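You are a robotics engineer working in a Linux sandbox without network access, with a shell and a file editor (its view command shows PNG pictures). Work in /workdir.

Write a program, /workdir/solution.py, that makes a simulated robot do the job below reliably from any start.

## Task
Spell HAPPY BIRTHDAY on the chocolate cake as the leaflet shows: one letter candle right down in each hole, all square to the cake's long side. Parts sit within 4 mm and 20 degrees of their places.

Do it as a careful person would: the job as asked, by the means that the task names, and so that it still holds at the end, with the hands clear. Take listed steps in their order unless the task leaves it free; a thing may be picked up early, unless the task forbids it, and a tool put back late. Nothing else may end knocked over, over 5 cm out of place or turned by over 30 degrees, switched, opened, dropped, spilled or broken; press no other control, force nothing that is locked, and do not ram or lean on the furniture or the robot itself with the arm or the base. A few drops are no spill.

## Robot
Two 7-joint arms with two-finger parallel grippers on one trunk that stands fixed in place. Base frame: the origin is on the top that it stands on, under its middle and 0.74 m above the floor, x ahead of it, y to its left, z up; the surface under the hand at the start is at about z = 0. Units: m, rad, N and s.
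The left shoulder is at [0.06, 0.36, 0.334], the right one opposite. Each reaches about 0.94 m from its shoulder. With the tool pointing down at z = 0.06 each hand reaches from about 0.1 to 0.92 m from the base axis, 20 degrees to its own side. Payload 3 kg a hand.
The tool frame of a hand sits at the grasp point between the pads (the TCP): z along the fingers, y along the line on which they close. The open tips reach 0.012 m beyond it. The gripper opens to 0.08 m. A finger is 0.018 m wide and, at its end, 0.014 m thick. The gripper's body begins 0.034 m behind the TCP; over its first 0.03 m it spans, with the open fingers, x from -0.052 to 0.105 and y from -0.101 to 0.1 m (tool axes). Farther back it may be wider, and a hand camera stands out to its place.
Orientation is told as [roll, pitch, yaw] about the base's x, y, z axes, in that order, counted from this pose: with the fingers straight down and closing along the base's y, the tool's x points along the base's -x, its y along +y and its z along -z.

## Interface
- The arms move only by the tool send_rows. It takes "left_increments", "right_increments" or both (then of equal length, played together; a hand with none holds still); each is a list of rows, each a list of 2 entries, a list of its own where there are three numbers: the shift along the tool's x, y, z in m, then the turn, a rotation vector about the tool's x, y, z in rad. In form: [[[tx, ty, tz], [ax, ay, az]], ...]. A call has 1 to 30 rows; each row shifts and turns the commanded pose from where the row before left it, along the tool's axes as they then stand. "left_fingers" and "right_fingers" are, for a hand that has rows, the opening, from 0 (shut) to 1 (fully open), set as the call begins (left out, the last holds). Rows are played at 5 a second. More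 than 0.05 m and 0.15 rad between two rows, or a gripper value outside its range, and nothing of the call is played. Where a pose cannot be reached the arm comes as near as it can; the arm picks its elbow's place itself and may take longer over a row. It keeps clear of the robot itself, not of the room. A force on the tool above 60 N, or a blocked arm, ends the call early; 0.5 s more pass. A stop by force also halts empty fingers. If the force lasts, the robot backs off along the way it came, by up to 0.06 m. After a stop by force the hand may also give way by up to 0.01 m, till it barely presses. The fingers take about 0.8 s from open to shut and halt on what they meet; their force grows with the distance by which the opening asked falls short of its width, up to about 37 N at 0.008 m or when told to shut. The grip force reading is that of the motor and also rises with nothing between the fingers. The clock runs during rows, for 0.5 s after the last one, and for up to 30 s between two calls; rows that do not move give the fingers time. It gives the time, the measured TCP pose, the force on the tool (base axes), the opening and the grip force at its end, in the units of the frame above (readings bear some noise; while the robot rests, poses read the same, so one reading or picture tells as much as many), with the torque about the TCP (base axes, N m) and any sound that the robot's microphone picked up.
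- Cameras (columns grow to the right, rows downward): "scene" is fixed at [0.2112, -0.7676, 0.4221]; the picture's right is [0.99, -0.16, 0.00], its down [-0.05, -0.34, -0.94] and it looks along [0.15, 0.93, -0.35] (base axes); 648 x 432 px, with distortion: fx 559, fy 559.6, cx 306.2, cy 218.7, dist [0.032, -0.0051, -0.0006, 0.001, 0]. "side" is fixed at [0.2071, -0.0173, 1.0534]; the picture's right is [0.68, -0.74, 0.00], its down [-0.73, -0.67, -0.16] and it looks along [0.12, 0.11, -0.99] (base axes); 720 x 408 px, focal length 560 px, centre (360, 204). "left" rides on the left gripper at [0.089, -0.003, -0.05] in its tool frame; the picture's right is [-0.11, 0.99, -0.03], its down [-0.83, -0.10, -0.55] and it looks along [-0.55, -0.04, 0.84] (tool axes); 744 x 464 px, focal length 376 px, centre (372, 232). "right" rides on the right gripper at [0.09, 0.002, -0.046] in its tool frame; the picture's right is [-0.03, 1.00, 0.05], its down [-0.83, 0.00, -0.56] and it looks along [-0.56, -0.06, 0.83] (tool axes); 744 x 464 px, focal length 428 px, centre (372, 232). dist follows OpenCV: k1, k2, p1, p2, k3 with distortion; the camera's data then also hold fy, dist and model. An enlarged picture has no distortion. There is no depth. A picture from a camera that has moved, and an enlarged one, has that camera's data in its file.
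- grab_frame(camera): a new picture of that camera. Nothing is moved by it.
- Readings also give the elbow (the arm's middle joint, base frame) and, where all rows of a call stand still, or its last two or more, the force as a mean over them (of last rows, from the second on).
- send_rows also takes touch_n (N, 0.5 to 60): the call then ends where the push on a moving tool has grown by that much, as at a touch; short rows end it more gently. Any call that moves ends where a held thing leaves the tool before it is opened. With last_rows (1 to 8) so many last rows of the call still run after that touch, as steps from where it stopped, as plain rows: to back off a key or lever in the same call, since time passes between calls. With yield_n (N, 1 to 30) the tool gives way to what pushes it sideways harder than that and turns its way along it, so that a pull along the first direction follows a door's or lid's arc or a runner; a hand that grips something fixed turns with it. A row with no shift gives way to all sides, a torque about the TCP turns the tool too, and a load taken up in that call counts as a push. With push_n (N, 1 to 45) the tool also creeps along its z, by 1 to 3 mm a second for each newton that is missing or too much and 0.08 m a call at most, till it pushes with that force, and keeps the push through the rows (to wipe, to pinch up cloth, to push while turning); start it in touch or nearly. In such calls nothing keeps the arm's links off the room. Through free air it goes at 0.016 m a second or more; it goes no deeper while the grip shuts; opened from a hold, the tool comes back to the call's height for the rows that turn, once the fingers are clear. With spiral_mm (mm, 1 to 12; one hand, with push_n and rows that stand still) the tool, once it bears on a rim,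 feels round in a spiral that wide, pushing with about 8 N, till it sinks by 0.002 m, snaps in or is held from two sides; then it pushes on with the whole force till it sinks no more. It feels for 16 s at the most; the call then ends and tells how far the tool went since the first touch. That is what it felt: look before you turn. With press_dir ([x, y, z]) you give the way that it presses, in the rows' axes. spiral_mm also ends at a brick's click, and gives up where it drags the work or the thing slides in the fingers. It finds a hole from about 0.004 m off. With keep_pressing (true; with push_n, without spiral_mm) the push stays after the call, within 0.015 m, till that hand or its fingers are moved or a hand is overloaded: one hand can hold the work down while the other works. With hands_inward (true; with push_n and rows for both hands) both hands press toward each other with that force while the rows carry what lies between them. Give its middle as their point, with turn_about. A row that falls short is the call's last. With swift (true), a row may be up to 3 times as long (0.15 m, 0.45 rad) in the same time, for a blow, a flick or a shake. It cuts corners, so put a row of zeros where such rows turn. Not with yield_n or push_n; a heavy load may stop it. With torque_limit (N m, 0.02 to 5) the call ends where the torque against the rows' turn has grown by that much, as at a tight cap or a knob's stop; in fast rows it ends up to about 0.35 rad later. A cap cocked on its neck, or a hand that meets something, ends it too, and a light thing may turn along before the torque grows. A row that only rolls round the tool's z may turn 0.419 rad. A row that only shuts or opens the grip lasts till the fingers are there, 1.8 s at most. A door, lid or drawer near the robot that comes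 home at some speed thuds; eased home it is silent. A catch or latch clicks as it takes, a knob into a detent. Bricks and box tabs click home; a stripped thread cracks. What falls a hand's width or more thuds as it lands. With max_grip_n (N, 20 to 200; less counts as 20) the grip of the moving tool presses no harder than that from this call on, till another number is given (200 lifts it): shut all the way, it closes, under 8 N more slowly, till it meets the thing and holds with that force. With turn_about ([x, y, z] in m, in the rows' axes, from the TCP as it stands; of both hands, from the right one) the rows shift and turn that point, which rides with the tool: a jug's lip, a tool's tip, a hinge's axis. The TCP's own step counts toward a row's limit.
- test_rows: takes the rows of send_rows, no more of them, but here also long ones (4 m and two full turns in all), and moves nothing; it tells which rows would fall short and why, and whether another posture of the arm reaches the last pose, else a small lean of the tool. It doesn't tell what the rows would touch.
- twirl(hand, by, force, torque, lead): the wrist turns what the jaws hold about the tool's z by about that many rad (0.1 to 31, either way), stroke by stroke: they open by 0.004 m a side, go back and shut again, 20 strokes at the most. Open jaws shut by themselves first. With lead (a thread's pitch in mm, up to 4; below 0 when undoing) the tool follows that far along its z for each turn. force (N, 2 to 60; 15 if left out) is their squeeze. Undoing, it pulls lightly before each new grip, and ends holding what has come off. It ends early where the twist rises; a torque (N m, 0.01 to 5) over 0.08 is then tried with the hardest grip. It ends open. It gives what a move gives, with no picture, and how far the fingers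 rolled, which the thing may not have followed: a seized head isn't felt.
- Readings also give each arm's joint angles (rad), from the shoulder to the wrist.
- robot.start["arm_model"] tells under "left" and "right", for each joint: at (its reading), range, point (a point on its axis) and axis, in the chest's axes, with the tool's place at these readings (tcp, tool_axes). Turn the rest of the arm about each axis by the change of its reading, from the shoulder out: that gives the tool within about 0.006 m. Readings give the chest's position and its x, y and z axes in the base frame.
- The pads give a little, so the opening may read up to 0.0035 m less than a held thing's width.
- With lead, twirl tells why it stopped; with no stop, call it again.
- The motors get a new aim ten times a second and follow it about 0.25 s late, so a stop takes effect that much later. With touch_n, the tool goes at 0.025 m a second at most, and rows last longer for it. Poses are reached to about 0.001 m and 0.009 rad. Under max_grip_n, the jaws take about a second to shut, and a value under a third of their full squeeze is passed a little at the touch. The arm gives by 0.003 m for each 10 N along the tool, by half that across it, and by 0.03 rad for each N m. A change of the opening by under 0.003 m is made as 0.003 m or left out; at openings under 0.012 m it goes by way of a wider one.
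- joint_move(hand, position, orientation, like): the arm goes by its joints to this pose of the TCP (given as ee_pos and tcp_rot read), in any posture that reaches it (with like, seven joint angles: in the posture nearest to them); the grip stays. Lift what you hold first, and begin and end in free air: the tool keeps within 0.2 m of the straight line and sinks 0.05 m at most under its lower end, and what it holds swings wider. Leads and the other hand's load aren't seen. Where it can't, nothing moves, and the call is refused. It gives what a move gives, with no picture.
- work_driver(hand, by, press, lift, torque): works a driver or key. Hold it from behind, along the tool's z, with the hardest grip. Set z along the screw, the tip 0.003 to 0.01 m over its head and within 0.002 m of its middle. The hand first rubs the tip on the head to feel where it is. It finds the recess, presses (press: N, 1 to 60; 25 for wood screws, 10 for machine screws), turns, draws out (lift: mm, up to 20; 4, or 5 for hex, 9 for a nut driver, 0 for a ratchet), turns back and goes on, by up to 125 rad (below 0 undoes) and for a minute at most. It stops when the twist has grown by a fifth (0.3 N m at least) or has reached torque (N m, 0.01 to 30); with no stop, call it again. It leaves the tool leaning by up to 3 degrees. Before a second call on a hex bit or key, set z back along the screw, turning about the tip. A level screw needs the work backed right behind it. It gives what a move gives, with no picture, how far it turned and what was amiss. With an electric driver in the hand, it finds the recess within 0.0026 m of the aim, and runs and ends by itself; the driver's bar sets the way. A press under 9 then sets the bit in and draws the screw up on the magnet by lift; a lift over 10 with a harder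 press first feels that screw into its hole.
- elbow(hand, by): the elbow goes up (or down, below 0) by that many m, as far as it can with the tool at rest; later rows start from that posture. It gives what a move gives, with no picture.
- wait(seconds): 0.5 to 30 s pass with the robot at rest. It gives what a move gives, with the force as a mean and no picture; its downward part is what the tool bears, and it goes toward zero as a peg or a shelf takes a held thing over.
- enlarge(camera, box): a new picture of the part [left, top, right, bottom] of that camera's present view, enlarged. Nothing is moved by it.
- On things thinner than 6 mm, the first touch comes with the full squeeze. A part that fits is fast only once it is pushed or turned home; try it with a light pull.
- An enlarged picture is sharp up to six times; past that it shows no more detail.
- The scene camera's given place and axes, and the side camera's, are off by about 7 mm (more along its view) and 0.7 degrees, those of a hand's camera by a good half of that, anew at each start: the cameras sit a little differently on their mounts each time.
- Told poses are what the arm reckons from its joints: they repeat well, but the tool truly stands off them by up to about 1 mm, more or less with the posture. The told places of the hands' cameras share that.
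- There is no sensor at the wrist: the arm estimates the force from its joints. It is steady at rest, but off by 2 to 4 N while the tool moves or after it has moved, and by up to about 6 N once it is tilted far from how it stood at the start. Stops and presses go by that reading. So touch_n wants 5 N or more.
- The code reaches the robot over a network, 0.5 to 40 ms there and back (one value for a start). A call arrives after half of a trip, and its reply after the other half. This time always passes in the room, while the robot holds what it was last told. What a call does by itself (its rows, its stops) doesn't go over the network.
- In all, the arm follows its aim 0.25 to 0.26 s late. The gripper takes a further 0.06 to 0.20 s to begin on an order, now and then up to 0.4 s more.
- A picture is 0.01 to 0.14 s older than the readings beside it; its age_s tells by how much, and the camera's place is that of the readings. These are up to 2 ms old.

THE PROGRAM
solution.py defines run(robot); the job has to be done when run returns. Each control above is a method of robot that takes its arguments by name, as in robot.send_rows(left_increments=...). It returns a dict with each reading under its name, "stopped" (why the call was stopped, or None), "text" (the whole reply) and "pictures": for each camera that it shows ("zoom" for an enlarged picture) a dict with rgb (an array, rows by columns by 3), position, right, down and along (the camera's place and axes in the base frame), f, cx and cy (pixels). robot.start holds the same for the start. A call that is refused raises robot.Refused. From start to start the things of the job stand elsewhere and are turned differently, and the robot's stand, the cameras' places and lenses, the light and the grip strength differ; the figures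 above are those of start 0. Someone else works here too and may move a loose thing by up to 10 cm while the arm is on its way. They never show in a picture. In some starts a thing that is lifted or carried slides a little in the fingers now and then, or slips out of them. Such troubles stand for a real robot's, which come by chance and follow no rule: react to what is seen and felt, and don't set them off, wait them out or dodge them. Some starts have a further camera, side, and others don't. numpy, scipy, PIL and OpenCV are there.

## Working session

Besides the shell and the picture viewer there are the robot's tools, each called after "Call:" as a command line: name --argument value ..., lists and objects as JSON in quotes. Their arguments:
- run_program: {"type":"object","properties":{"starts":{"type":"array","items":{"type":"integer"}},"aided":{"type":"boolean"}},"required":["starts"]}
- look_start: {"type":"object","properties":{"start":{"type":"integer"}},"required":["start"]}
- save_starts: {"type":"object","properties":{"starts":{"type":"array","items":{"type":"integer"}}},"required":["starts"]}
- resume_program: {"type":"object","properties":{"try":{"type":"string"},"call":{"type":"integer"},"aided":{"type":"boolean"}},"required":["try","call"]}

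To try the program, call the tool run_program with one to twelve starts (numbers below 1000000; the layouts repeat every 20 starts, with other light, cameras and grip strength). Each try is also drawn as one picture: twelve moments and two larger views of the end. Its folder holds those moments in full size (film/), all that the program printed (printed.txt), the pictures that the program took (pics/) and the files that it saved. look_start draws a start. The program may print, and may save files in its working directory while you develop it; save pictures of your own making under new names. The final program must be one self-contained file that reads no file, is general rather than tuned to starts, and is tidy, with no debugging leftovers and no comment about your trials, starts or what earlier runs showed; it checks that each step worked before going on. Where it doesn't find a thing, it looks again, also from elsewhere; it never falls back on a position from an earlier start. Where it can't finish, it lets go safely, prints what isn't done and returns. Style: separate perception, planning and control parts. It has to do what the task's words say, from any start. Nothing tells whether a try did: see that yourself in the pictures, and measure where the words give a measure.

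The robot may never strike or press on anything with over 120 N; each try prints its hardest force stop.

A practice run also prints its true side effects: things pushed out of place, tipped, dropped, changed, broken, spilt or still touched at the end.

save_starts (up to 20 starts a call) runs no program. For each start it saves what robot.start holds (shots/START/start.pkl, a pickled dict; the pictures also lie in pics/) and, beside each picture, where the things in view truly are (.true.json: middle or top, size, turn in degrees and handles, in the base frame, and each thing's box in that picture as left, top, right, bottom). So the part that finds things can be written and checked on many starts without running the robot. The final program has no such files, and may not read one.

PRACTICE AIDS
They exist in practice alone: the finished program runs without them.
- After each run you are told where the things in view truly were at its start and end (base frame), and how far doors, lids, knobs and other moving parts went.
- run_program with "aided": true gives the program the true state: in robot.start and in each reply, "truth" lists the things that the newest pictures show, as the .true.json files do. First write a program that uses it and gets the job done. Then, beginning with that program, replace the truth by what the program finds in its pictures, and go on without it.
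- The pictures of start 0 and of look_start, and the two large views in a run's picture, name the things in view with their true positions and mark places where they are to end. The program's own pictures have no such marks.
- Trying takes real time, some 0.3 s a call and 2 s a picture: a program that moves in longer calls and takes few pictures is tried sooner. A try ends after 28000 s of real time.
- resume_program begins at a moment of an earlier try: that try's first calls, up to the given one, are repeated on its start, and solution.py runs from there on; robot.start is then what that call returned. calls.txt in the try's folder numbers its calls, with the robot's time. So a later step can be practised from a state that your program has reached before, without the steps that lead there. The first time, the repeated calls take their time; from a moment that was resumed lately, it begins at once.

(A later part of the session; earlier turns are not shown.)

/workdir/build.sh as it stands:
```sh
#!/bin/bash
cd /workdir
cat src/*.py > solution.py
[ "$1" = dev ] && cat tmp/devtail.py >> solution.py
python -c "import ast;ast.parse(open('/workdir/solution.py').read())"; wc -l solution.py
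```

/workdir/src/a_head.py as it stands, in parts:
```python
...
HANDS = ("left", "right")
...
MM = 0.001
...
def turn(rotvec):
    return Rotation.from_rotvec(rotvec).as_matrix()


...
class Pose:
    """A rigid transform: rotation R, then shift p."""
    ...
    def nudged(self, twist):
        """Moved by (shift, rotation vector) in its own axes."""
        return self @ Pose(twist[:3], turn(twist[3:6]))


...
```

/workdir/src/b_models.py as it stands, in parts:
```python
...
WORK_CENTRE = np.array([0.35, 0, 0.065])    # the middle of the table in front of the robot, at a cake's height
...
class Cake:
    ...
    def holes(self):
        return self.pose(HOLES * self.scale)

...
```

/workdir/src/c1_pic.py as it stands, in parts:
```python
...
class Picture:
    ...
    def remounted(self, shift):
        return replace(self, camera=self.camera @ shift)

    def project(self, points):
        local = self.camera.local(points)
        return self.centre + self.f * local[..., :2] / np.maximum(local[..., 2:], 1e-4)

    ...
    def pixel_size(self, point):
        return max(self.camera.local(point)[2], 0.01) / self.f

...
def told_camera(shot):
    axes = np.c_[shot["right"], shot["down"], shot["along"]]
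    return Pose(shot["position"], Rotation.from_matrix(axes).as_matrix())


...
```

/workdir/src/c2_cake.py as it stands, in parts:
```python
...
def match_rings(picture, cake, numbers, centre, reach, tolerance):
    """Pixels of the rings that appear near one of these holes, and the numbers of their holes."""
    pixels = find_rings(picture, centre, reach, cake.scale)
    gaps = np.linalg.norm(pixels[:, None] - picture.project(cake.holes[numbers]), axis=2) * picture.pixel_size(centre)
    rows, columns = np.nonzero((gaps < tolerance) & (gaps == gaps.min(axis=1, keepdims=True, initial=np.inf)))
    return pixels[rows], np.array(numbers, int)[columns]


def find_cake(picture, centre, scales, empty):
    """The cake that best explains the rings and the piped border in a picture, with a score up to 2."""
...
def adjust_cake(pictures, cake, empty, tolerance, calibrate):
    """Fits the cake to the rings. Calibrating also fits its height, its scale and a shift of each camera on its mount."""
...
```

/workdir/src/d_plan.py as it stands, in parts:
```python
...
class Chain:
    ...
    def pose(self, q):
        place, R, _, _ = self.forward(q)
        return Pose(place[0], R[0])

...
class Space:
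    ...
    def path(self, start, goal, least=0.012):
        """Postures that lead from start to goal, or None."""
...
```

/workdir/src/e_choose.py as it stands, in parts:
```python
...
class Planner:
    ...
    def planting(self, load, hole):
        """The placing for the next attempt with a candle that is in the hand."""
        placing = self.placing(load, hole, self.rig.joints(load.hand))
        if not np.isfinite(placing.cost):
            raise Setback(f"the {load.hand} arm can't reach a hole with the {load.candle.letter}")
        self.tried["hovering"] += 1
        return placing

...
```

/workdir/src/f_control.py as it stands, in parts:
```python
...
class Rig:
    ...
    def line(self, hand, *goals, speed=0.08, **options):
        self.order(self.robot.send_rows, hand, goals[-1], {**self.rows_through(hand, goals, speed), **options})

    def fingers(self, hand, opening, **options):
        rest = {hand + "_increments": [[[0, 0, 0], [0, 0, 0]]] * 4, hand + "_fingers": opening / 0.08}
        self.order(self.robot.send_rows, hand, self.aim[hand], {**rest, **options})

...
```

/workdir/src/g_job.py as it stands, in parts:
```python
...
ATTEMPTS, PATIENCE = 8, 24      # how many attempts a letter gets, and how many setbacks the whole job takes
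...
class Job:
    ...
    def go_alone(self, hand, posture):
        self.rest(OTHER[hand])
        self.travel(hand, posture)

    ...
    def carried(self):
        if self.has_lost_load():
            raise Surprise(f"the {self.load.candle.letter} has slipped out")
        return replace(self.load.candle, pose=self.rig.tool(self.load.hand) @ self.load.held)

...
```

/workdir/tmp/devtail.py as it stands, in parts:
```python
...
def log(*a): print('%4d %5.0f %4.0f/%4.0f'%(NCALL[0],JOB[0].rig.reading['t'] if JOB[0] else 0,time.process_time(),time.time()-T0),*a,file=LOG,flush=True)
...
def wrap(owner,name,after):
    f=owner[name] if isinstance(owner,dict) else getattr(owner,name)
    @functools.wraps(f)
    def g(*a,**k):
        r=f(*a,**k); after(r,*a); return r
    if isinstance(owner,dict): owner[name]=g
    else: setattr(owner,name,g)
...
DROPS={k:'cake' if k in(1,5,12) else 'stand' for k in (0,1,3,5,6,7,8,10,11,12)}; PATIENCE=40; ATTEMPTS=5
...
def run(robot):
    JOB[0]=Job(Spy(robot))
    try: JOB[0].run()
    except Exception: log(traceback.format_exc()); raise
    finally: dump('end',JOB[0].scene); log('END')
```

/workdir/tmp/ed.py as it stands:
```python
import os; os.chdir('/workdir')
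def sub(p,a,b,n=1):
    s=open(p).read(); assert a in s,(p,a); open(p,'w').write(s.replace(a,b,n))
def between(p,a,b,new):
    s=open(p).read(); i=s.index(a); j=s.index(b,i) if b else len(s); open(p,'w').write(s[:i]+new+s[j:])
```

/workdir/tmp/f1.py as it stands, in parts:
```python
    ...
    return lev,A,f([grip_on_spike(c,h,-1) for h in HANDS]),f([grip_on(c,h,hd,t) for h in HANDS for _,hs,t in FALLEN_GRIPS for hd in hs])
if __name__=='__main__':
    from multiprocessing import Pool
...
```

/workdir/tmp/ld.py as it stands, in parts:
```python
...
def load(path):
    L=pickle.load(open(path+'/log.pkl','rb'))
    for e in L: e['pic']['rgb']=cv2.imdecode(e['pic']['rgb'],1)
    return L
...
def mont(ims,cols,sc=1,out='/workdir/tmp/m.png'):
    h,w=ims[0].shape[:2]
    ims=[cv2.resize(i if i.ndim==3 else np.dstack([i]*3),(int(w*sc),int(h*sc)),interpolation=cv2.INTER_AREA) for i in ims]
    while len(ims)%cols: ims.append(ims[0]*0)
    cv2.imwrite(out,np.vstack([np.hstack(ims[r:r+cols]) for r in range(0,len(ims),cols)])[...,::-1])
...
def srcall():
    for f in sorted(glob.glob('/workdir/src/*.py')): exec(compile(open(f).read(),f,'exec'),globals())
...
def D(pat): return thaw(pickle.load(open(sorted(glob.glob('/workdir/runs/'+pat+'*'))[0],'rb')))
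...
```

```bash
cd /workdir && python - <<'EOF'
exec(open('/workdir/tmp/ed.py').read())
T='tmp/devtail.py'
between(T,"DROPS={","def run(robot)",'''DROPS={k:'cake' if k in(1,5,12) else 'stand' for k in (0,1,3,5,6,7,8,10,11,12)}; PATIENCE=40; ATTEMPTS=5
def _drop(r,j,hole):
    where=DROPS.pop(hole,None)
    if where and j.load.candle.upright:
        h=j.load.hand; rg=np.random.default_rng()
        if where=='cake': j.go_alone(h,j.planner.planting(j.load,hole).posture)
        j.rig.line(h,j.rig.aim[h]@Pose(R=turn([rg.choice([-1,1])*rg.uniform(0.03,0.2),rg.normal(0,0.05),0])))
        j.rig.fingers(h,0.03); j.rig.fingers(h,0); j.carried()
wrap(Job,'fetch',_drop)
''')
EOF
./build.sh dev; cat > tmp/dl.sh <<'EOF'
for d in /workdir/runs/$1*; do echo == $d; grep -E "SETBACK|PICK|fallen|LAY|HANDOVER" $d/log.txt | sed -E 's/ +/ /g; s/^ ?([0-9]+) [0-9]+ [0-9]+\/ ?[0-9]+/\1/; s/SETBACK [A-Za-z]* ([^[]*)\[.*/!\1/; s/\[[0-9. ]*\] tip \[.*rot \[[^]]*\]//; s/(PICK [^[]*)\[.*(w [0-9]+ tilt [0-9]+).*/\1\2/; s/HANDOVER.*/HO/; s/array//g; s/fell short.*asked.*/touch/; s/ yaw.*//; s/true err //; s/the (.) has slipped out/drop/;s/was found within reach//' | cut -c1-100 | awk '{k=$2 $3; if(seen[k]<3 || ($2!="fallen" && $2!="!no")) printf "%s; ", $0; seen[k]++}'; echo; done
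EOF
```

```text
2202 solution.py
```

Call:
run_program --starts '[123,131]' --aided true

```text
start 123: the program ran to its end; ended at 6868 s after 3521 calls; force stops 0; side effects: candle a12 was dropped, not set down; picture: runs/030_start123/film.png
truly, at the start (base frame, m): chocolate sheet cake middle [0.304, 0.025, 0.037], turned -52.0 degrees; letter h candle middle [0.378, -0.332, 0.037], turned -121.0 degrees; letter a candle middle [0.431, 0.291, 0.037], turned -96.0 degrees; letter p candle middle [0.307, -0.296, 0.037], turned -125.0 degrees; letter p candle middle [0.355, 0.302, 0.037], turned -107.0 degrees; letter y candle middle [0.451, 0.413, 0.037], turned -110.0 degrees; letter b candle middle [0.277, 0.313, 0.037], turned -93.0 degrees; letter i candle middle [0.35, -0.385, 0.037], turned -114.0 degrees; letter r candle middle [0.262, -0.205, 0.037], turned -118.0 degrees; letter t candle middle [0.44, 0.354, 0.037], turned -103.0 degrees; letter h candle middle [0.373, 0.424, 0.037], turned -100.0 degrees; letter d candle middle [0.404, -0.272, 0.037], turned -105.0 degrees; letter a candle middle [0.332, -0.238, 0.037], turned -109.0 degrees; letter y candle middle [0.364, 0.362, 0.037], turned -89.0 degrees; large candle stand middle [0.363, 0.363, 0.012], turned -98.0 degrees; birthday greeting leaflet middle [0.604, 0.005, 0.131], turned -97.0 degrees
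truly, at the end (base frame, m): chocolate sheet cake middle [0.304, 0.025, 0.037], turned -52.0 degrees; letter h candle middle [0.292, 0.094, 0.075], turned -54.0 degrees; letter a candle middle [0.311, 0.071, 0.075], turned -52.0 degrees; letter p candle middle [0.33, 0.046, 0.075], turned -52.0 degrees; letter p candle middle [0.349, 0.021, 0.075], turned -52.0 degrees; letter y candle middle [0.368, -0.004, 0.075], turned -52.0 degrees; letter b candle middle [0.065, 0.063, 0.003], turned -37.0 degrees; letter i candle middle [0.229, 0.067, 0.075], turned 128.0 degrees; letter r candle middle [0.286, -0.212, 0.03], turned -115.0 degrees; letter t candle middle [0.267, 0.017, 0.075], turned -53.0 degrees; letter h candle middle [0.288, -0.007, 0.075], turned -52.0 degrees; letter d candle middle [0.391, -0.159, 0.003], turned -122.0 degrees; letter a candle middle [0.38, -0.157, 0.009], turned -12.0 degrees; letter y candle middle [0.392, -0.062, 0.073], turned -73.0 degrees
Setback: the H has slipped out
Setback: the right arm fell short: out of reach
Setback: the cake is no longer where it was
Setback: the A has slipped out
Setback: the cake is no longer where it was
Setback: the P has slipped out
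Setback: the cake is no longer where it was
Setback: the cake is no longer where it was
Setback: the right arm can't reach a hole with the P
Setback: the right arm can't reach a hole with the P
Setback: the right arm fell short: stopped in row 14 (right hand): the force on the tool changed by as much as was asked; the commanded pose now lies on the row's line, as far along as the tool got
Setback: the B has slipped out
Setback: no B was found within reach
Setback: no B was found within reach
Setback: no B was found within reach
Setback: no B was found within reach
Setback: the I has slipped out
Setback: no I was found within reach
Setback: the R has slipped out
Setback: no R was found within reach
Setback: no R was found within reach
Setback: no R was found within reach
Setback: no R was found within reach
Setback: the T has slipped out
Setback: the D has slipped out
Setback: no D was found within reach
Setback: no D was found within reach
Setback: no D was found within reach
Setback: no D was found within reach
Setback: the A has slipped out
Setback: no A was found within reach
Setback: no A was found within reach
Setback: no A was found within reach
Setback: no A was found within reach
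Setback: the Y has slipped out
Setback: no Y was found within reach
Setback: no Y was found within reach
Setback: no Y was found within reach
Setback: no Y was found within reach
Setback: no B was found within reach
Not set: B (place 6), R (place 8), D (place 11), A (place 12), Y (place 13)

start 131: the program ran to its end; ended at 4637 s after 2500 calls; force stops 0; side effects: candle t9 broken; candle b6 was dropped, not set down; picture: runs/030_start131/film.png
truly, at the start (base frame, m): chocolate sheet cake middle [0.338, 0.022, 0.032], turned -91.0 degrees; letter h candle middle [0.441, -0.265, 0.033], turned -104.0 degrees; letter a candle middle [0.4, 0.34, 0.033], turned -63.0 degrees; letter p candle middle [0.373, -0.253, 0.033], turned -107.0 degrees; letter p candle middle [0.336, 0.311, 0.033], turned -79.0 degrees; letter y candle middle [0.354, 0.443, 0.033], turned -77.0 degrees; letter b candle middle [0.272, 0.28, 0.033], turned -60.0 degrees; letter i candle middle [0.434, -0.319, 0.033], turned -97.0 degrees; letter r candle middle [0.309, -0.188, 0.033], turned -100.0 degrees; letter t candle middle [0.375, 0.392, 0.033], turned -70.0 degrees; letter h candle middle [0.287, 0.411, 0.033], turned -67.0 degrees; letter d candle middle [0.45, -0.206, 0.033], turned -86.0 degrees; letter a candle middle [0.381, -0.197, 0.033], turned -89.0 degrees; letter y candle middle [0.314, 0.36, 0.033], turned -56.0 degrees; birthday greeting leaflet middle [0.631, 0.141, 0.13], turned -85.0 degrees; small candle stand middle [0.372, -0.255, 0.01], turned -97.0 degrees
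truly, at the end (base frame, m): chocolate sheet cake middle [0.338, 0.022, 0.032], turned -91.0 degrees; letter h candle middle [0.369, 0.078, 0.067], turned -90.0 degrees; letter a candle middle [0.307, -0.049, 0.067], turned -91.0 degrees; letter p candle middle [0.369, 0.022, 0.067], turned -91.0 degrees; letter p candle middle [0.369, -0.006, 0.067], turned -93.0 degrees; letter y candle middle [0.368, -0.036, 0.067], turned -90.0 degrees; letter b candle middle [0.453, -0.028, 0.002], turned 9.0 degrees; letter i candle middle [0.308, 0.094, 0.067], turned -91.0 degrees; letter r candle middle [0.309, 0.066, 0.067], turned -91.0 degrees; letter t candle middle [0.308, 0.038, 0.067], turned 89.0 degrees; letter h candle middle [0.308, 0.009, 0.067], turned -90.0 degrees; letter d candle middle [0.307, -0.02, 0.067], turned -91.0 degrees; letter a candle middle [0.369, 0.051, 0.067], turned -90.0 degrees; letter y candle middle [0.282, -0.16, 0.004], turned -126.0 degrees
Setback: the H has slipped out
Setback: the A has slipped out
Setback: the P has slipped out
Setback: the B has slipped out
Setback: no B was found within reach
Setback: the left arm fell short: stopped in row 3 (left hand): the force on the tool changed by as much as was asked; the commanded pose now lies on the row's line, as far along as the tool got
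Setback: there is no room to lay the B down
Setback: there is no room to lay the B down
Setback: there is no room to lay the B down
Setback: there is no room to lay the B down
Setback: there is no room to lay the B down
Setback: there is no room to lay the B down
Setback: there is no room to lay the B down
Setback: the right arm fell short: stopped (right hand): the held thing left the tool; the commanded pose is now the measured one
Setback: there is no room to lay the B down
Setback: the I has slipped out
Setback: the R has slipped out
Setback: the T has slipped out
Setback: the D has slipped out
Setback: the D is no longer where it was
Setback: the A has slipped out
Setback: the Y has slipped out
Setback: the fingers didn't close on the Y
Setback: the fingers didn't close on the Y
Setback: the right arm can't get down to the Y
Setback: the fingers didn't close on the Y
Setback: no B was found within reach
Setback: no B was found within reach
Setback: no B was found within reach
Setback: no B was found within reach
Setback: no B was found within reach
Setback: the fingers didn't close on the Y
Setback: the fingers didn't close on the Y
Setback: the fingers didn't close on the Y
Setback: the fingers didn't close on the Y
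Setback: the right arm can't get down to the Y
Not set: B (place 6), Y (place 13)
```

```bash
cd /workdir && bash tmp/dl.sh 030
```

```text
== /workdir/runs/030_start123
67 PICK 0 H right w 9 tilt 12; 80 !drop ; 127 fallen H sup 0.74  [-0. -0.2 0.3] tilt 90; 127 PICK 0 H right w 26 tilt 90; 138 LAY [ 0.351 -0.314 0.03 ] 2.5027272853979516; 142 !the right arm fell short: out of reach ; 192 fallen H sup 0.75  [ 0.2 0.1 -0.7] tilt 90; 192 PICK 0 H left w 4 tilt 90; 206 HO; 231 !the cake is no longer where it was ; 297 PICK 1 A left w 9 tilt 0; 316 !drop ; 360 fallen H sup 0.21  [ 4.9 20.7 14.5] tilt 3; 393 fallen A sup 0.95  [ 0.1 -0.2 0.3] tilt 90; 393 PICK 1 A left w 4 tilt 90; 407 HO; 425 !the cake is no longer where it was ; 484 PICK 2 P left w 9 tilt 0; 517 PICK 3 P right w 9 tilt 0; 532 !drop ; 601 fallen P sup 0.61  [ 0.3 1.5 -0.4] tilt 90; 601 PICK 3 P left w 4 tilt 90; 612 HO; 634 !the cake is no longer where it was ; 685 !the cake is no longer where it was ; 722 !the right arm can't reach a hole with the P ; 722 !the right arm can't reach a hole with the P ; 722 LAY [ 0.35 -0.311 0.073] 1.9816860854765734; 728 !the right arm touch; 773 fallen P sup 0.57  [ 0.5 0.9 -0.1] tilt 90; 773 PICK 4 Y left w 9 tilt 0; 801 PICK 5 B right w 9 tilt 0; 818 !drop ; 867 fallen P sup 0.58  [ 0.2 0.6 -0.2] tilt 90; 867 !no B  ; 913 !no B  ; 954 !no B  ; 1087 PICK 6 I right w 9 tilt 12; 1101 !drop ; 1159 fallen I sup 0.84  [ 0.2 -0.1 0.6] tilt 90; 1159 !no I  ; 1222 fallen I sup 0.79  [ 0.2 -0.3 0.2] tilt 90; 1222 PICK 6 I right w 18 tilt 60; 1232 LAY [0.307 0.313 0.03 ] 1.8912887341136264; 1304 fallen I sup 0.83  [ 0.3 -0.2 0.3] tilt 90; 1304 PICK 6 I right w 4 tilt 90; 1316 HO; 1348 PICK 7 R left w 9 tilt 0; 1366 !drop ; 1421 fallen R sup 0.47  [ 0.4 1.1 -0.6] tilt 90; 1421 !no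 R  ; 1472 fallen R sup 0.41  [ 2.7 -1.3 1. ] tilt 90; 1472 !no R  ; 1528 fallen R sup 0.44  [ 2.1 -1. 0.9] tilt 90; 1528 !no R  ; 1668 PICK 8 T left w 9 tilt 0; 1681 !drop ; 1748 fallen T sup 0.59  [-0.7 2.5 0.4] tilt 90; 1748 PICK 8 T left w 4 tilt 90; 1759 HO; 1776 !the right arm refused a move: it found no way there; nothing moved ; 1799 PICK 9 H left w 9 tilt 12; 1834 PICK 10 D right w 9 tilt 0; 1848 !drop ; 1918 fallen D sup 0.33  [-217.5 -124.6 -3.8] tilt 90; 1918 !too few views were within reach ; 1929 fallen D sup 0.15  [-141. 325.4 89. ] tilt 90; 1940 fallen D sup 0.24  [-24.3 247.4 78.8] tilt 90; 1940 !no D  ; 2032 !no D  ; 2120 !too few views were within reach ; 2120 !no D  ; 2188 !too few views were within reach ; 2305 PICK 11 A right w 9 tilt 12; 2320 !drop ; 2372 fallen A sup 0.46  [-0. -0.6 2.5] tilt 100; 2383 fallen A sup 0.00  [-19.4 41.1 63.3] tilt 100; 2434 !too few views were within reach ; 2434 !no A  ; 2524 !too few views were within reach ; 2524 !too few views were within reach ; 2535 !no A  ; 2610 !too few views were within reach ; 2640 !no A  ; 2750 !too few views were within reach ; 2839 !too few views were within reach ; 2861 PICK 12 Y left w 9 tilt 12; 2878 !drop ; 2941 fallen Y sup 0.48  [1.1 0.4 0.2] tilt 82; 2983 !too few views were within reach ; 2983 !no Y  ; 3062 fallen Y sup 0.45  [ 0.9 0.4 -0.1] tilt 82; 3114 !no Y  ; 3188 fallen Y sup 0.37  [ 0.2 0.5 -0.5] tilt 82; 3212 !too few views were within reach ; 3234 !no Y  ; 3337 !too few views were within reach ; 3451 !too few views were within reach ; 3461 PICK 3 P left w 4 tilt 90; 3475 HO; 
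== /workdir/runs/030_start131
69 PICK 0 H right w 9 tilt 0; 84 !drop ; 139 fallen H sup 0.86  [-0.4 0. -0.3] tilt 90; 139 PICK 0 H right w 3 tilt 90; 151 HO; 182 PICK 1 A left w 9 tilt 0; 198 !drop ; 252 fallen A sup 0.92  [0.2 0.1 0.4] tilt 90; 252 PICK 1 A left w 3 tilt 90; 265 HO; 280 !the right arm refused a move: it found no way there; nothing moved ; 299 PICK 2 P left w 9 tilt 0; 328 PICK 3 P right w 9 tilt 0; 342 !drop ; 399 fallen P sup 0.89  [-0.2 0.6 1. ] tilt 90; 399 PICK 3 P left w 3 tilt 90; 414 HO; 430 !the right arm refused a move: it found no way there; nothing moved ; 450 PICK 4 Y left w 9 tilt 12; 467 !the left arm refused a move: it found no way there; nothing moved ; 468 !the left arm refused a move: it found no way there; nothing moved ; 471 !the left arm refused a move: it found no way there; nothing moved ; 495 PICK 5 B right w 9 tilt 0; 513 !drop ; 567 fallen B sup 0.89  [-0.3 -0. 0.3] tilt 90; 567 !no B  ; 623 fallen B sup 0.85  [-0.3 -0. 0.3] tilt 90; 623 PICK 5 B left w 23 tilt 120; 633 !the left arm touch; 635 PICK 5 B right w 23 tilt 120; 647 !there is no room to lay the B down ; 647 !there is no room to lay the B down ; 647 !there is no room to lay the B down ; 647 !there is no room to lay the B down ; 647 !there is no room to lay the B down ; 647 !there is no room to lay the B down ; 647 !there is no room to lay the B down ; 663 !the right arm fell short: stopped (right hand): the held thing left the tool; the commanded pos; 699 !there is no room to lay the B down ; 750 fallen B sup 0.78  [-0.8 0.3 -0.2] tilt 90; 750 PICK 6 I right w 9 tilt 0; 765 !drop ; 828 fallen I sup 0.78  [-1.1 0.6 0.5] tilt 90; 828 PICK 7 R left w 9 tilt 0; 844 !drop ; 907 fallen I sup 0.93  [0.1 0.3 0.7] tilt 90; 918 fallen R sup 0.65  [0. 0.3 0.4] tilt 90; 918 PICK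 7 R left w 24 tilt 75; 931 LAY [ 0.329 -0.195 0.027] 1.4583599152580506; 999 fallen I sup 0.86  [0.2 0.2 0.4] tilt 90; 1011 fallen R sup 0.80  [ 0. -0. 0.6] tilt 90; 1011 PICK 7 R left w 3 tilt 91; 1022 HO; 1051 PICK 8 T left w 9 tilt 12; 1065 !drop ; 1141 fallen T sup 0.87  [-0.7 -0.6 0.1] tilt 90; 1141 PICK 8 T left w 24 tilt 75; 1152 LAY [ 0.328 -0.197 0.027] 1.4960810747942743; 1235 fallen T sup 0.65  [ 0. -0.2 0.8] tilt 90; 1235 PICK 8 T left w 3 tilt 90; 1246 HO; 1276 PICK 9 H right w 9 tilt 12; 1312 PICK 10 D left w 9 tilt 0; 1329 !drop ; 1406 fallen D sup 0.93  [-0.7 0.3 0.3] tilt 90; 1406 PICK 10 D left w 3 tilt 90; 1415 !the D is no longer where it was ; 1497 fallen D sup 0.95  [-0.9 0.9 0.4] tilt 90; 1497 PICK 10 D left w 3 tilt 90; 1508 HO; 1539 PICK 11 A left w 9 tilt 12; 1556 !drop ; 1607 fallen A sup 0.93  [-0.6 0.3 0.6] tilt 90; 1633 PICK 11 A left w 3 tilt 90; 1648 HO; 1684 PICK 12 Y right w 9 tilt 0; 1707 !drop ; 1761 fallen Y sup 0.95  [-0.8 0.3 0.6] tilt 79; 1784 PICK 12 Y left w 3 tilt 79; 1797 !the fingers didn't close on the Y ; 1852 fallen Y sup 0.90  [-0.9 0.3 0.7] tilt 79; 1878 PICK 12 Y left w 9 tilt 90; 1890 !the fingers didn't close on the Y ; 1893 PICK 12 Y right w 3 tilt 79; 1899 !the right arm can't get down to the Y ; 1900 PICK 12 Y left w 3 tilt 79; 1913 !the fingers didn't close on the Y ; 1929 !no B  ; 1983 fallen Y sup 0.92  [-0.8 0.2 0.7] tilt 79; 2006 !no B  ; 2312 PICK 6 I right w 3 tilt 90; 2322 HO; 2352 PICK 12 Y left w 3 tilt 79; 2367 !the fingers didn't close on the Y ; 2370 PICK 12 Y left w 9 tilt 90; 2383 !the fingers didn't close on the Y ; 2448 PICK 12 Y left w 9 tilt 90; 2460 !the fingers didn't close on the Y ; 2463 PICK 12 Y right w 9 tilt 75; 2476 !the fingers didn't close on the Y ; 2479 PICK 12 Y right w 9 tilt 90; 2484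 !the right arm can't get down to the Y ; 
```

```bash
cd /workdir && F='s/ +/ /g; s/^ ?([0-9]+) [0-9]+ [0-9]+\/ ?[0-9]+/\1/; s/array//g'; awk '$1<=722' runs/030_start123/log.txt | grep -E "rings|  cake |hole |no longer" | sed -E "$F; s/top \[.*watch \[[^]]*\]//" | cut -c1-110; echo; awk '$1>=1141 && $1<=1276' runs/030_start131/log.txt | grep -E "send_|!!|confirm|HAND|locate_held|seated" | sed -E "$F" | cut -c1-130; ls runs/030_start131 | grep -v pkl
```

```text
21 cake [304.035 27.619 65.304] -52.0 1.0535 [([ 1.1, -1.8, 3.5]), ([2.2, 4.3, 4.2])]
46 cake [304.22 25.274 67.852] -52.2 1.0504 [([-0.3, 3.7, 0.8]), ([-3.4, -0.8, -1.6])]
97 cake [304.54 25.074 67.852] -52.2 1.0504 [([0., 0., 0.]), ([0., 0., 0.])]
161 cake [304.288 25.305 67.852] -52.3 1.0504 [([0., 0., 0.]), ([0., 0., 0.])]
223 hole 0 True  [0.203 0.262 0.267]
226 rings right 3 of 3 [-0.3 -0. 0.4] [-0.2 -0.5 -0.4]
228 rings right 3 of 3 [-0.5 -0.1 -0.1] [ 0.1 -0.6 -1.1]
229 rings left 0 of 3 [0. 0. 0.] [0. 0. 0.]
229 hole 0 True  [0.011 0.364 0.218]
231 rings left 0 of 5 [0. 0. 0.] [0. 0. 0.]
231 SETBACK Surprise the cake is no longer where it was [([ 0.145, -0.115, -0.003, 2.293, 0.321, 1.257, -2.566
251 cake [304.324 25.355 67.852] -52.2 1.0504 [([0., 0., 0.]), ([0., 0., 0.])]
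275 hole 0 True  [-0.186 0.274 0.267]
278 rings right 3 of 3 [-0.4 0.1 -0.1] [-0.1 -0.6 -0.9]
280 rings right 4 of 4 [-0.3 -0.1 -0.2] [-0.1 -0.9 -1. ]
281 rings left 0 of 5 [0. 0. 0.] [0. 0. 0.]
281 hole 0 True  [0.124 0.257 0.173]
287 rings left 5 of 5 [0. 0.5 0.4] [-3.8 4.7 2. ]
332 cake [304.549 24.909 67.852] -52.2 1.0504 [([0., 0., 0.]), ([0., 0., 0.])]
417 hole 1 True  [-0.186 0.274 0.267]
420 rings right 5 of 5 [ 0.8 -0.1 -0.7] [0.2 1.1 0.2]
422 rings right 4 of 3 [ 0.9 -0.2 -0.4] [0.2 0.8 0.2]
423 rings left 0 of 5 [0. 0.5 0.4] [-3.8 4.7 2. ]
423 hole 1 True  [-0.125 0.306 0.267]
425 rings left 0 of 5 [0. 0.5 0.4] [-3.8 4.7 2. ]
425 SETBACK Surprise the cake is no longer where it was [([ 0.531, -0.463, -0.291, 2.548, 0.159, 1.084, -1.953
443 cake [304.131 25.402 67.852] -52.3 1.0504 [([0., 0., 0.]), ([0., 0., 0.])]
467 hole 1 True  [0.068 0.278 0.173]
471 rings right 5 of 5 [ 0.6 -0.6 -0.8] [ 0.9 1.2 -0.1]
473 rings right 4 of 3 [ 0.8 -0.6 -0.6] [ 0.5 0.9 -0.2]
474 rings left 6 of 5 [-0.2 0.4 0.3] [-2.8 4.6 2. ]
501 hole 2 True  [ 0.243 -0.15 0.173]
504 rings left 4 of 4 [-0.3 -0.5 0.2] [ 0.3 0.6 -2. ]
506 rings left 5 of 4 [-0.3 -1.1 0.5] [-0.3 1.6 -2.6]
507 rings right 4 of 5 [ 0.3 0.1 -0.5] [-0.4 -2.4 -0. ]
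549 cake [304.654 25.369 67.852] -52.3 1.0504 [([0., 0., 0.]), ([0., 0., 0.])]
626 hole 3 True  [-0.065 0.358 0.218]
629 rings right 3 of 3 [-0.4 0. -0.1] [-0.1 -0.8 0.1]
631 rings right 3 of 3 [-0.5 -0.4 -0.1] [ 0.5 -0.7 -0.6]
632 rings left 0 of 3 [-0.3 -1.1 0.5] [-0.3 1.6 -2.6]
632 hole 3 True  [-0.065 0.358 0.218]
634 rings left 0 of 3 [-0.3 -1.1 0.5] [-0.3 1.6 -2.6]
634 SETBACK Surprise the cake is no longer where it was [([ 0.485, -0.08 , -0.288, 2.264, 0.374, 1.171, -2.34 
652 cake [304.612 24.997 67.852] -52.2 1.0504 [([0., 0., 0.]), ([0., 0., 0.])]
677 hole 3 True  [-0.186 0.274 0.267]
680 rings right 3 of 3 [-0.3 -0.3 -0.3] [ 0.7 -0.5 -0.8]
682 rings right 4 of 4 [-0.2 -0.2 -0.4] [-0. -0.9 -0.7]
683 rings left 0 of 4 [-0.3 -1.1 0.5] [-0.3 1.6 -2.6]
683 hole 3 True  [-0.186 0.274 0.267]
685 rings left 0 of 4 [-0.3 -1.1 0.5] [-0.3 1.6 -2.6]
685 SETBACK Surprise the cake is no longer where it was [([ 0.344, -0.534, -0.065, 2.635, 0.283, 1.028, -1.798
702 cake [304.242 25.419 67.852] -52.3 1.0504 [([0., 0., 0.]), ([0., 0., 0.])]
722 SETBACK Setback the right arm can't reach a hole with the P [([ 0.546, 0.447, 0.771, 1.822, -0.375, 1.101,
722 SETBACK Setback the right arm can't reach a hole with the P [([ 0.546, 0.447, 0.771, 1.822, -0.375, 1.101,

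1146 confirm T sup 0.88 [] tip [-0.3 -0. 0.1] mid [-0.3 -0. 0.1] rot [-0. 0. 0.] true err [-1. -0.5 0. ] tilt 90 yaw 138.0
1148 confirm T sup 0.92 [] tip [ 0.2 -0.1 -0.5] mid [ 0.1 -0.1 -0.5] rot [-0. -0.1 -0. ] true err [-0.6 -0.2 -0. ] tilt 90 yaw 138
1151 !! send_rows None ['heard: crack']
1151 send_ [0.46 0.407 0.052] 0.0207 [0.2, 0.4, 1.4] [(([17.8, 0.2, 16.9]), 89)]
1152 send_ [0.46 0.406 0.186] 0.0206 [0.0, -0.8, 0.9] [(([18.4, 0.1, 17.8]), 89)]
1155 send_ [ 0.328 -0.204 0.077] 0.0201 [-0.9, -0.6, 2.8] [(([18.1, 0.9, 17.2]), 89)]
1156 send_ [ 0.329 -0.203 0.038] 0.0199 [-0.3, -0.6, 3.0] [(([18.2, 0.4, 16.8]), 89)]
1240 confirm T sup 0.63 [] tip [ 1.1 -0. -0.2] mid [-0.4 -0. -0.2] rot [ 0. -1.9 0. ] true err [0.1 0. 0.7] tilt 90 yaw -178.0
1242 confirm T sup 0.67 [] tip [-0.9 -0. -0.8] mid [ 1. -0. -0.8] rot [0. 2.5 0. ] true err [0.5 0.8 0.7] tilt 90 yaw -178.0
1245 send_ [ 0.328 -0.164 0.075] 0.0016 [-0.4, -0.5, -1.1] [(([-17.4, 0. , 9. ]), 90)]
1246 send_ [ 0.328 -0.165 0.186] 0.0016 [0.2, -0.4, 0.2] [(([-17.5, 0.6, 8.6]), 90)]
1246 HANDOVER [ 0.937 -0.495 -0.038 2.738 1.105 0.495 -1.573] [ 1.33 -0.991 -0.665 2.854 0. 0.564 -2.341] [ 0. 0. -1.] [ 1. -0. 0.
1255 send_ [ 0.32 -0.075 0.393] 0.0085 [-3.8, 0.3, 2.1] [(([-0.1, 0.3, 19.8]), 45)]
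1263 locate_held T sup 0.92 [0.91] tip [ 2. -0.3 2.6] mid [ 1.1 -0.2 2.6] rot [-0. -1.1 0. ] true err [-0.2 -0.8 1.7] tilt 0 yaw 8
1264 send_ [0.331 0.037 0.121] 0.0085 [-1.2, 0.4, 3.4] [(([-0.1, 0.5, 19.5]), 0)]
1266 locate_held T sup 0.64 [0.93 0.88] tip [ 0. -0.3 0.5] mid [ 1.2 -0.3 0.5] rot [-0.1 1.6 0.1] true err [ 0.2 -0.9 -0.5] tilt 0
1268 send_ [0.308 0.038 0.118] 0.0085 [-1.4, 1.6, 2.6] [(([ 0.8, -0. , 19.3]), 1)]
1269 send_ [0.308 0.038 0.113] 0.0085 [-1.0, 1.2, 2.5] [(([ 0.3, 0.2, 20.1]), 1)]
1270 send_ [0.308 0.038 0.104] 0.0085 [-0.8, 0.0, 2.0] [(([ 0.7, 0.1, 19.3]), 1)]
1272 send_ [0.308 0.038 0.09 ] 0.0085 [-2.0, 1.2, 1.9] [(([ 0.7, -0. , 20.1]), 1)]
1276 seated T sup 0.78 [] tip [0.4 0.1 0.9] mid [-1.6 0.2 0.8] rot [-0.1 -2.5 0.3] true err [-0. -0.2 0.6] tilt 1 yaw 89.0
calls.txt
film
film.png
log.txt
pics
printed.txt
solution.py
```

```bash
cd /workdir && sed -n 1,75p src/c2_cake.py; cat > tmp/f7.py <<'EOF'
exec(open('/workdir/tmp/ld.py').read()); srcall()
ims=[]
for n in ('0231','0425'):
    sc,ld,corr,rd,pics=D(f'030_start123/d{n}_setb')
    for p in pics:
        im=p.rgb.copy()
        for u in p.project(sc.cake.holes): cv2.circle(im,tuple(np.rint(u).astype(int).tolist()),2,(0,255,0),-1)
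        ims.append(im)
mont(ims,2,0.6)
EOF
python tmp/f7.py
```

```text
# ======================================================================================
# Perception: the cake, the cameras' mounts and the leaflet
# ======================================================================================

def find_rings(picture, centre, reach, scale):
    """Pixels of the middles of the rings round the cake's empty holes, which lie level with the centre."""
    size = picture.pixel_size(centre)
    step = np.clip(0.6 * size, 0.4 * MM, 0.8 * MM)
    grid = level_grid(centre, reach, step)
    top = blurred(picture.sample(blurred(picture.rgb[..., 1], 0.5 * step / size), grid), 1)
    radius = np.linalg.norm(level_grid(np.zeros(3), 7.6 * MM, step), axis=-1)
    bounds = np.repeat([RING_INNER, RING_OUTER], 2) * scale + np.tile([-0.2, 0.2], 2) * MM
    marks = [np.interp(radius, bounds, [0, 1, 1, icing]) for icing in (0.2, 0.65)]      # matt, and with glare
    score = np.max([cv2.matchTemplate(top, blurred(mark, np.hypot(1, 0.7 * size / step)), cv2.TM_CCOEFF_NORMED)
                    for mark in marks], axis=0)
    found = []
    for row, column in peaks(score[1:-1, 1:-1], 0.8, 15)[:60] + 1:
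        near = score[row - 1:row + 2, column - 1:column + 2]
        offset = [0.5 * (a - c) / min(a - 2 * b + c, -1e-6) for a, b, c in (near[1], near[:, 1])]
        point = grid[row + len(radius) // 2, column + len(radius) // 2] + step * np.clip([*offset, 0], -1, 1)
        if picture.shows(point + RING_RIM).all():
            found.append(picture.project(point))
    return np.reshape(found, (-1, 2))


def match_rings(picture, cake, numbers, centre, reach, tolerance):
    """Pixels of the rings that appear near one of these holes, and the numbers of their holes."""
    pixels = find_rings(picture, centre, reach, cake.scale)
    gaps = np.linalg.norm(pixels[:, None] - picture.project(cake.holes[numbers]), axis=2) * picture.pixel_size(centre)
    rows, columns = np.nonzero((gaps < tolerance) & (gaps == gaps.min(axis=1, keepdims=True, initial=np.inf)))
    return pixels[rows], np.array(numbers, int)[columns]


def find_cake(picture, centre, scales, empty):
    """The cake that best explains the rings and the piped border in a picture, with a score up to 2."""
    step, reach = MM, 0.32
    rings = picture.on_level(find_rings(picture, centre, reach, np.mean(scales)), centre[2])
    if not len(rings):
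        return 0.0, None
    grid = level_grid(centre, reach, step)
    light = np.where(picture.shows(grid), np.log(blurred(picture.sample(picture.rgb[..., 1], grid), 1.5) + 8), np.nan)

    def flat(points):
        return points[..., 0] + 1j * points[..., 1]

    def light_at(places):
        cells = np.rint((places - flat(grid[0, 0])) / step)
        return light[cells.imag.astype(int).clip(0, len(grid) - 1), cells.real.astype(int).clip(0, len(grid) - 1)]

    holes, rings = flat(HOLES[empty]), flat(rings)
    headings = np.outer(scales, np.exp(1j * np.radians(np.arange(360)))).ravel()
    best = (0.0, None)
    for ring, hole in product(rings[:5], holes):
        origins = ring - headings * hole
        gaps = np.abs((origins[:, None] + headings[:, None] * holes)[..., None] - rings).min(2)
        score = np.exp(-0.5 * (gaps / (3 * MM)) ** 2).mean(1)
        border, inside = (light_at(origins[:, None] + headings[:, None] * flat(line)) for line in (BORDER, INSIDE_BORDER))
        score += np.nan_to_num(np.tanh((border - inside) / 0.5)).mean(1)
        k = score.argmax()
        if score[k] > best[0]:
            pose = Pose([origins[k].real, origins[k].imag, centre[2]], turn(Z * np.angle(headings[k])))
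            best = (score[k], Cake(pose, abs(headings[k])))
    return best


def adjust_cake(pictures, cake, empty, tolerance, calibrate):
    """Fits the cake to the rings. Calibrating also fits its height, its scale and a shift of each camera on its mount."""
    seen = [(picture, *match_rings(picture, cake, empty, cake.pose.p, 0.14, tolerance)) for picture in pictures]
    spread = np.r_[0.02, 0.02, 0.02, np.r_[0.02, 0.1, np.tile([0.005] * 3 + [0.01] * 3, 2)] * calibrate]

    def unpack(x):
        x = x * spread
        moved = Cake(cake.pose.nudged([x[0], x[1], x[3], 0, 0, x[2]]), cake.scale + x[4])
        return moved, {hand: Pose().nudged(twist) for hand, twist in zip(HANDS, x[5:].reshape(2, 6))}
```

View /workdir/tmp/m.png

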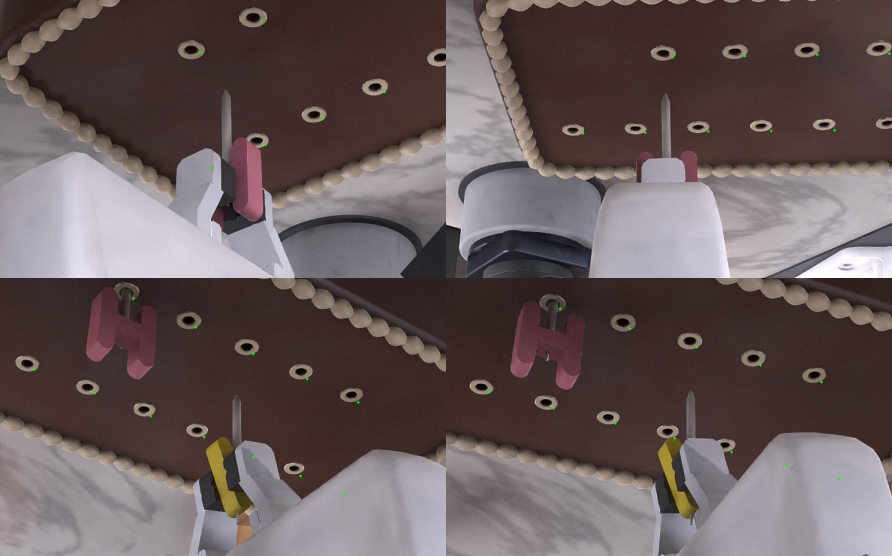

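```bash
cd /workdir && sed -n 75,100p src/c2_cake.py; ls runs/030_start123/pics | grep png | sed -n 5,22p | tr '\n' ' '; cat runs/030_start123/pics/$(ls runs/030_start123/pics | grep json | sed -n 6p) | tr -d ' \n' | cut -c1-600; echo; grep -E "views" runs/030_start123/log.txt | head -4 | cut -c20-200
```

```text
    def errors(x):
        moved, shifts = unpack(x)
        gaps = np.concatenate([(picture.remounted(shifts[picture.hand]).project(moved.holes[numbers]) - pixels).ravel()
                               * picture.pixel_size(cake.pose.p) / (0.5 * MM) for picture, pixels, numbers in seen])
        return np.r_[gaps / (1 + (gaps / 4) ** 2) ** 0.25, x]

    return unpack(least_squares(errors, np.zeros(len(spread))).x)


def registration(picture, points, pixels, target):
    """The shift of the picture's camera that makes the points fall on the pixels, best of all near the target."""
    spread = 0.05 * MM + 0.003 * np.linalg.norm(points - target, axis=1, keepdims=True)

    def errors(twist):
        gaps = (picture.remounted(Pose().nudged(twist)).project(points) - pixels) * picture.pixel_size(target)
        return np.r_[(gaps / spread).ravel(), twist[:3] / MM, twist[3:] / 0.003]

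    return Pose().nudged(least_squares(errors, np.zeros(6), x_scale=MM).x)


def stereo_points(pictures):
    """Points in space from the features that pairs of pictures share."""
    sift, matcher = cv2.SIFT_create(2500, contrastThreshold=0.02), cv2.BFMatcher()
    features = []
    for picture in pictures:
011_left.png 013_left.png 015_left.png 020_right.png 022_right.png 024_right.png 028_right.png 032_right.png 034_right.png 036_right.png 045_left.png 049_left.png 053_left.png 055_left.png 060_zoom.png 064_zoom.png 068_zoom.png 074_zoom.png {"position":[0.2547,0.1715,0.4425],"right":[0.5014,0.8652,0.0024],"down":[0.6818,-0.3968,0.6145],"along":[0.5327,-0.3064,-0.7889],"f":357.2,"cx":372.0,"cy":232.0,"age_s":0.017}

0   views [('right', array([0.19, 0.11, 0.14])), ('right', array([ 0.11, -0.19,  0.14]))]
0   views [('right', array([-0.  , -0.01,  0.22])), ('right', array([-0.01,  0.  ,  0.22]))]
0   views [('left', array([ 0.19, -0.11,  0.14])), ('left', array([0.11, 0.19, 0.14]))]
0   views [('left', array([-0.  ,  0.01,  0.22])), ('left', array([-0.01, -0.  ,  0.22]))]
```

```bash
cd /workdir && cat > tmp/c1.py <<'EOF'
exec(open('/workdir/tmp/ld.py').read()); srcall()
import json,os
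def calpics(run):
    out=[]
    for f in sorted(glob.glob(f'/workdir/runs/{run}/pics/*.png'),key=lambda f:int(os.path.basename(f).split('_')[0])):
        if '/000_' in f: continue
        if 'zoom' in f or len(out)==14: break
        j=json.load(open(f[:-3]+'json')); out.append(Picture(cv2.imread(f)[...,::-1].copy(),told_camera(j),j['f'],np.array([j['cx'],j['cy']])-0.5,f.split('_')[-1][:-4]))
    return out
def report(pics,cake,tol=14*MM):
    o=[]
    for p in pics:
        px,n=match_rings(p,cake,list(range(13)),cake.pose.p,0.14,tol); e=(p.project(cake.holes[n])-px)*p.pixel_size(cake.pose.p)*1000
        o.append(f'{p.hand[0]}{len(n)}:{np.linalg.norm(e.mean(0)) if len(n) else 0:.1f}')
    return ' '.join(o)
def calib(run,verbose=False):
    pics=calpics(run); E=list(range(13))
    s,cake=max((find_cake(p,WORK_CENTRE,np.arange(0.86,1.13,0.02),E) for p in pics[:6]),key=first)
    for n,tol in ((6,14),(14,9)):
        if verbose: print(report(pics,cake,25*MM))
        cake,sh=adjust_cake(pics[:n],cake,E,tol*MM,True); pics=[p.remounted(sh[p.hand]) for p in pics]
    return run+' '+report(pics,cake)
if __name__=='__main__': print(calib(sys.argv[1],True))
EOF
python tmp/c1.py 030_start123
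```

```text
l13:0.2 l11:1.0 l11:1.1 r13:1.8 r13:3.4 r9:3.6 r13:4.3 r11:4.1 r12:6.2 r13:3.5 l12:4.9 l13:4.1 l13:3.0 l13:3.6
l13:0.1 l11:0.3 l11:0.4 r13:0.1 r13:0.3 r9:0.4 r13:5.9 r11:5.0 r12:3.6 r13:0.6 l12:3.4 l13:2.4 l13:2.0 l13:3.9
030_start123 l13:0.5 l11:1.4 l11:0.8 r13:0.3 r13:0.3 r9:0.3 r13:0.6 r11:0.6 r12:0.5 r13:0.7 l12:1.2 l13:1.2 l13:1.4 l13:0.4
```

```bash
cd /workdir && cat > tmp/c2.py <<'EOF'
__name__='x'
exec(open('/workdir/tmp/c1.py').read())
import re
for d in sorted(glob.glob('/workdir/runs/026*')+glob.glob('/workdir/runs/03*')):
    r=calib(os.path.basename(d)).split(); L=open(d+'/log.txt').read(); o=r[0]
    for h in HANDS:
        T=np.array([[*a.split(),*b.split()] for a,b in re.findall(r'rings '+h+r' [1-9] of \d \[(.*?)\] \[(.*?)\]',L)],float)
        o+=f'  {h[0]} res max {max(float(x.split(":")[1]) for x in r[1:] if x[0]==h[0])} rot max {np.linalg.norm(T[:,3:5],axis=1).max():.1f} zero {len(re.findall("rings "+h+" 0 of [1-9]",L))}'
    print(o)
EOF
python tmp/c2.py
```

```text
026_start100  l res max 0.4 rot max 0.9 zero 0  r res max 0.3 rot max 1.1 zero 0
026_start101  l res max 0.3 rot max 1.6 zero 0  r res max 0.3 rot max 1.8 zero 0
026_start102  l res max 0.8 rot max 2.5 zero 0  r res max 0.7 rot max 2.5 zero 0
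026_start103  l res max 0.3 rot max 1.3 zero 0  r res max 0.3 rot max 2.4 zero 0
026_start104  l res max 0.3 rot max 0.6 zero 0  r res max 0.3 rot max 1.5 zero 0
026_start105  l res max 0.4 rot max 1.3 zero 0  r res max 0.2 rot max 1.3 zero 0
026_start106  l res max 0.6 rot max 1.8 zero 0  r res max 0.6 rot max 2.0 zero 4
026_start115  l res max 0.3 rot max 0.8 zero 0  r res max 0.3 rot max 1.6 zero 0
026_start116  l res max 2.5 rot max 2.9 zero 0  r res max 1.3 rot max 2.0 zero 0
026_start117  l res max 0.4 rot max 1.5 zero 0  r res max 0.4 rot max 1.4 zero 0
026_start118  l res max 0.6 rot max 0.7 zero 0  r res max 0.3 rot max 1.5 zero 0
026_start119  l res max 0.3 rot max 1.0 zero 0  r res max 0.3 rot max 0.9 zero 0
030_start123  l res max 1.4 rot max 6.0 zero 10  r res max 0.7 rot max 2.4 zero 0
030_start131  l res max 0.4 rot max 1.4 zero 0  r res max 0.3 rot max 0.9 zero 0
```

```bash
cd /workdir && cat > tmp/c3.py <<'EOF'
__name__='x'
exec(open('/workdir/tmp/c1.py').read())
for run in ('030_start123','026_start116'):
    pics=calpics(run); E=list(range(13)); cake=D(run+'/*_end').cake
    seen=[(p,*match_rings(p,cake,E,cake.pose.p,0.14,14*MM)) for p in pics]
    print(run,report(pics,cake))
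    for p,px,n in seen:
        if len(n)<6: continue
        f=lambda x:(p.remounted(Pose().nudged(x)).project(cake.holes[n])-px).ravel()
        r=least_squares(f,np.zeros(6)); print(p.hand[0],len(n),(r.x*1000).round(1),'rms px %.2f'%r.fun.std(),p.camera.p.round(2))
EOF
python tmp/c3.py
```

```text
030_start123 l13:4.5 l11:4.6 l11:4.3 r13:3.5 r13:3.6 r9:3.3 r13:2.7 r11:3.4 r12:3.3 r13:2.7 l12:3.4 l13:2.8 l13:4.1 l13:3.6
l 13 [ -0.8   3.6   4.1   2.  -11.8  11.2] rms px 0.12 [0.27 0.22 0.48]
l 11 [-1.4  1.2  4.6 -4.9 -8.4  6.4] rms px 0.08 [0.25 0.17 0.44]
l 11 [ -0.7   1.7   4.1   0.3 -10.9   7.6] rms px 0.08 [0.23 0.07 0.46]
r 13 [-0.1  3.5  1.6  3.9 -2.7  1.9] rms px 0.09 [ 0.27 -0.22  0.48]
r 13 [-0.7  3.8  1.9  3.2 -0.4  1.5] rms px 0.12 [ 0.25 -0.17  0.44]
r 9 [ 0.6  3.7  1.9  3.  -4.   1.6] rms px 0.13 [ 0.23 -0.06  0.46]
r 13 [-1.1  3.1  1.9  3.1 -0.6  1.9] rms px 0.15 [0.5  0.14 0.2 ]
r 11 [-0.7  3.4  2.3  3.2 -2.4  0.2] rms px 0.09 [ 0.42 -0.17  0.2 ]
r 12 [-0.7  3.2  2.3  0.3 -0.9  2.4] rms px 0.10 [0.31 0.02 0.29]
r 13 [-0.1  3.2  2.2  2.4 -1.6  1.9] rms px 0.11 [0.29 0.03 0.29]
l 12 [-1.9  1.6  5.  -3.1  2.6 13.7] rms px 0.07 [ 0.5  -0.08  0.21]
l 13 [-2.5 -0.4  4.6 -9.9  2.5 10.4] rms px 0.13 [0.41 0.22 0.21]
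l 13 [ -1.6   0.6   5.   -5.3 -10.1   7.7] rms px 0.13 [0.3  0.03 0.29]
l 13 [-1.   2.3  4.9  0.6 -7.8  7.4] rms px 0.09 [0.3  0.02 0.29]
026_start116 l13:7.6 l13:4.9 l13:4.3 r13:6.9 r12:3.7 r13:2.0 r13:4.3 r13:3.9 r11:2.5 r13:3.4 l12:4.6 l13:4.8 l12:3.8 l12:4.1
l 13 [-1.8  1.2 -4.3 -3.  -4.1 -1.9] rms px 0.08 [0.27 0.22 0.48]
l 13 [-4.5  2.7 -6.8 -2.1  5.6 -1.2] rms px 0.09 [0.25 0.17 0.44]
l 13 [-3.8  3.6 -6.6  0.1  3.6 -0.9] rms px 0.08 [0.23 0.07 0.46]
r 13 [ 0.6  2.9 -8.1  0.7  5.8 -7.7] rms px 0.09 [ 0.27 -0.22  0.48]
r 12 [ 1.7  0.5 -8.2 -3.7  4.2 -7. ] rms px 0.08 [ 0.26 -0.17  0.44]
r 13 [ 0.9  0.6 -8.3 -4.9  5.1 -9. ] rms px 0.09 [ 0.23 -0.07  0.46]
r 13 [ 2.2  1.4 -7.8 -3.9  7.9 -5.3] rms px 0.09 [0.55 0.04 0.19]
r 13 [ 1.2  1.7 -8.5 -1.5  6.8 -5.6] rms px 0.11 [ 0.47 -0.25  0.18]
r 11 [ 1.2  0.2 -8.7 -2.2  4.8 -7.1] rms px 0.08 [ 0.36 -0.08  0.27]
r 13 [ 2.5  1.1 -8.9 -0.7  1.9 -7.8] rms px 0.11 [ 0.35 -0.05  0.27]
l 12 [-2.6  3.8 -5.7 -2.   5.1 -1.6] rms px 0.12 [0.48 0.13 0.19]
l 13 [-3.6  3.8 -5.4 -1.8  5.  -0.3] rms px 0.12 [0.18 0.05 0.19]
l 12 [-1.9  2.6 -7.2 -2.2 -1.5 -2.2] rms px 0.06 [ 0.37 -0.04  0.28]
l 12 [-3.8  2.2 -7.4 -1.7  1.6 -1.3] rms px 0.10 [ 0.35 -0.06  0.28]
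```

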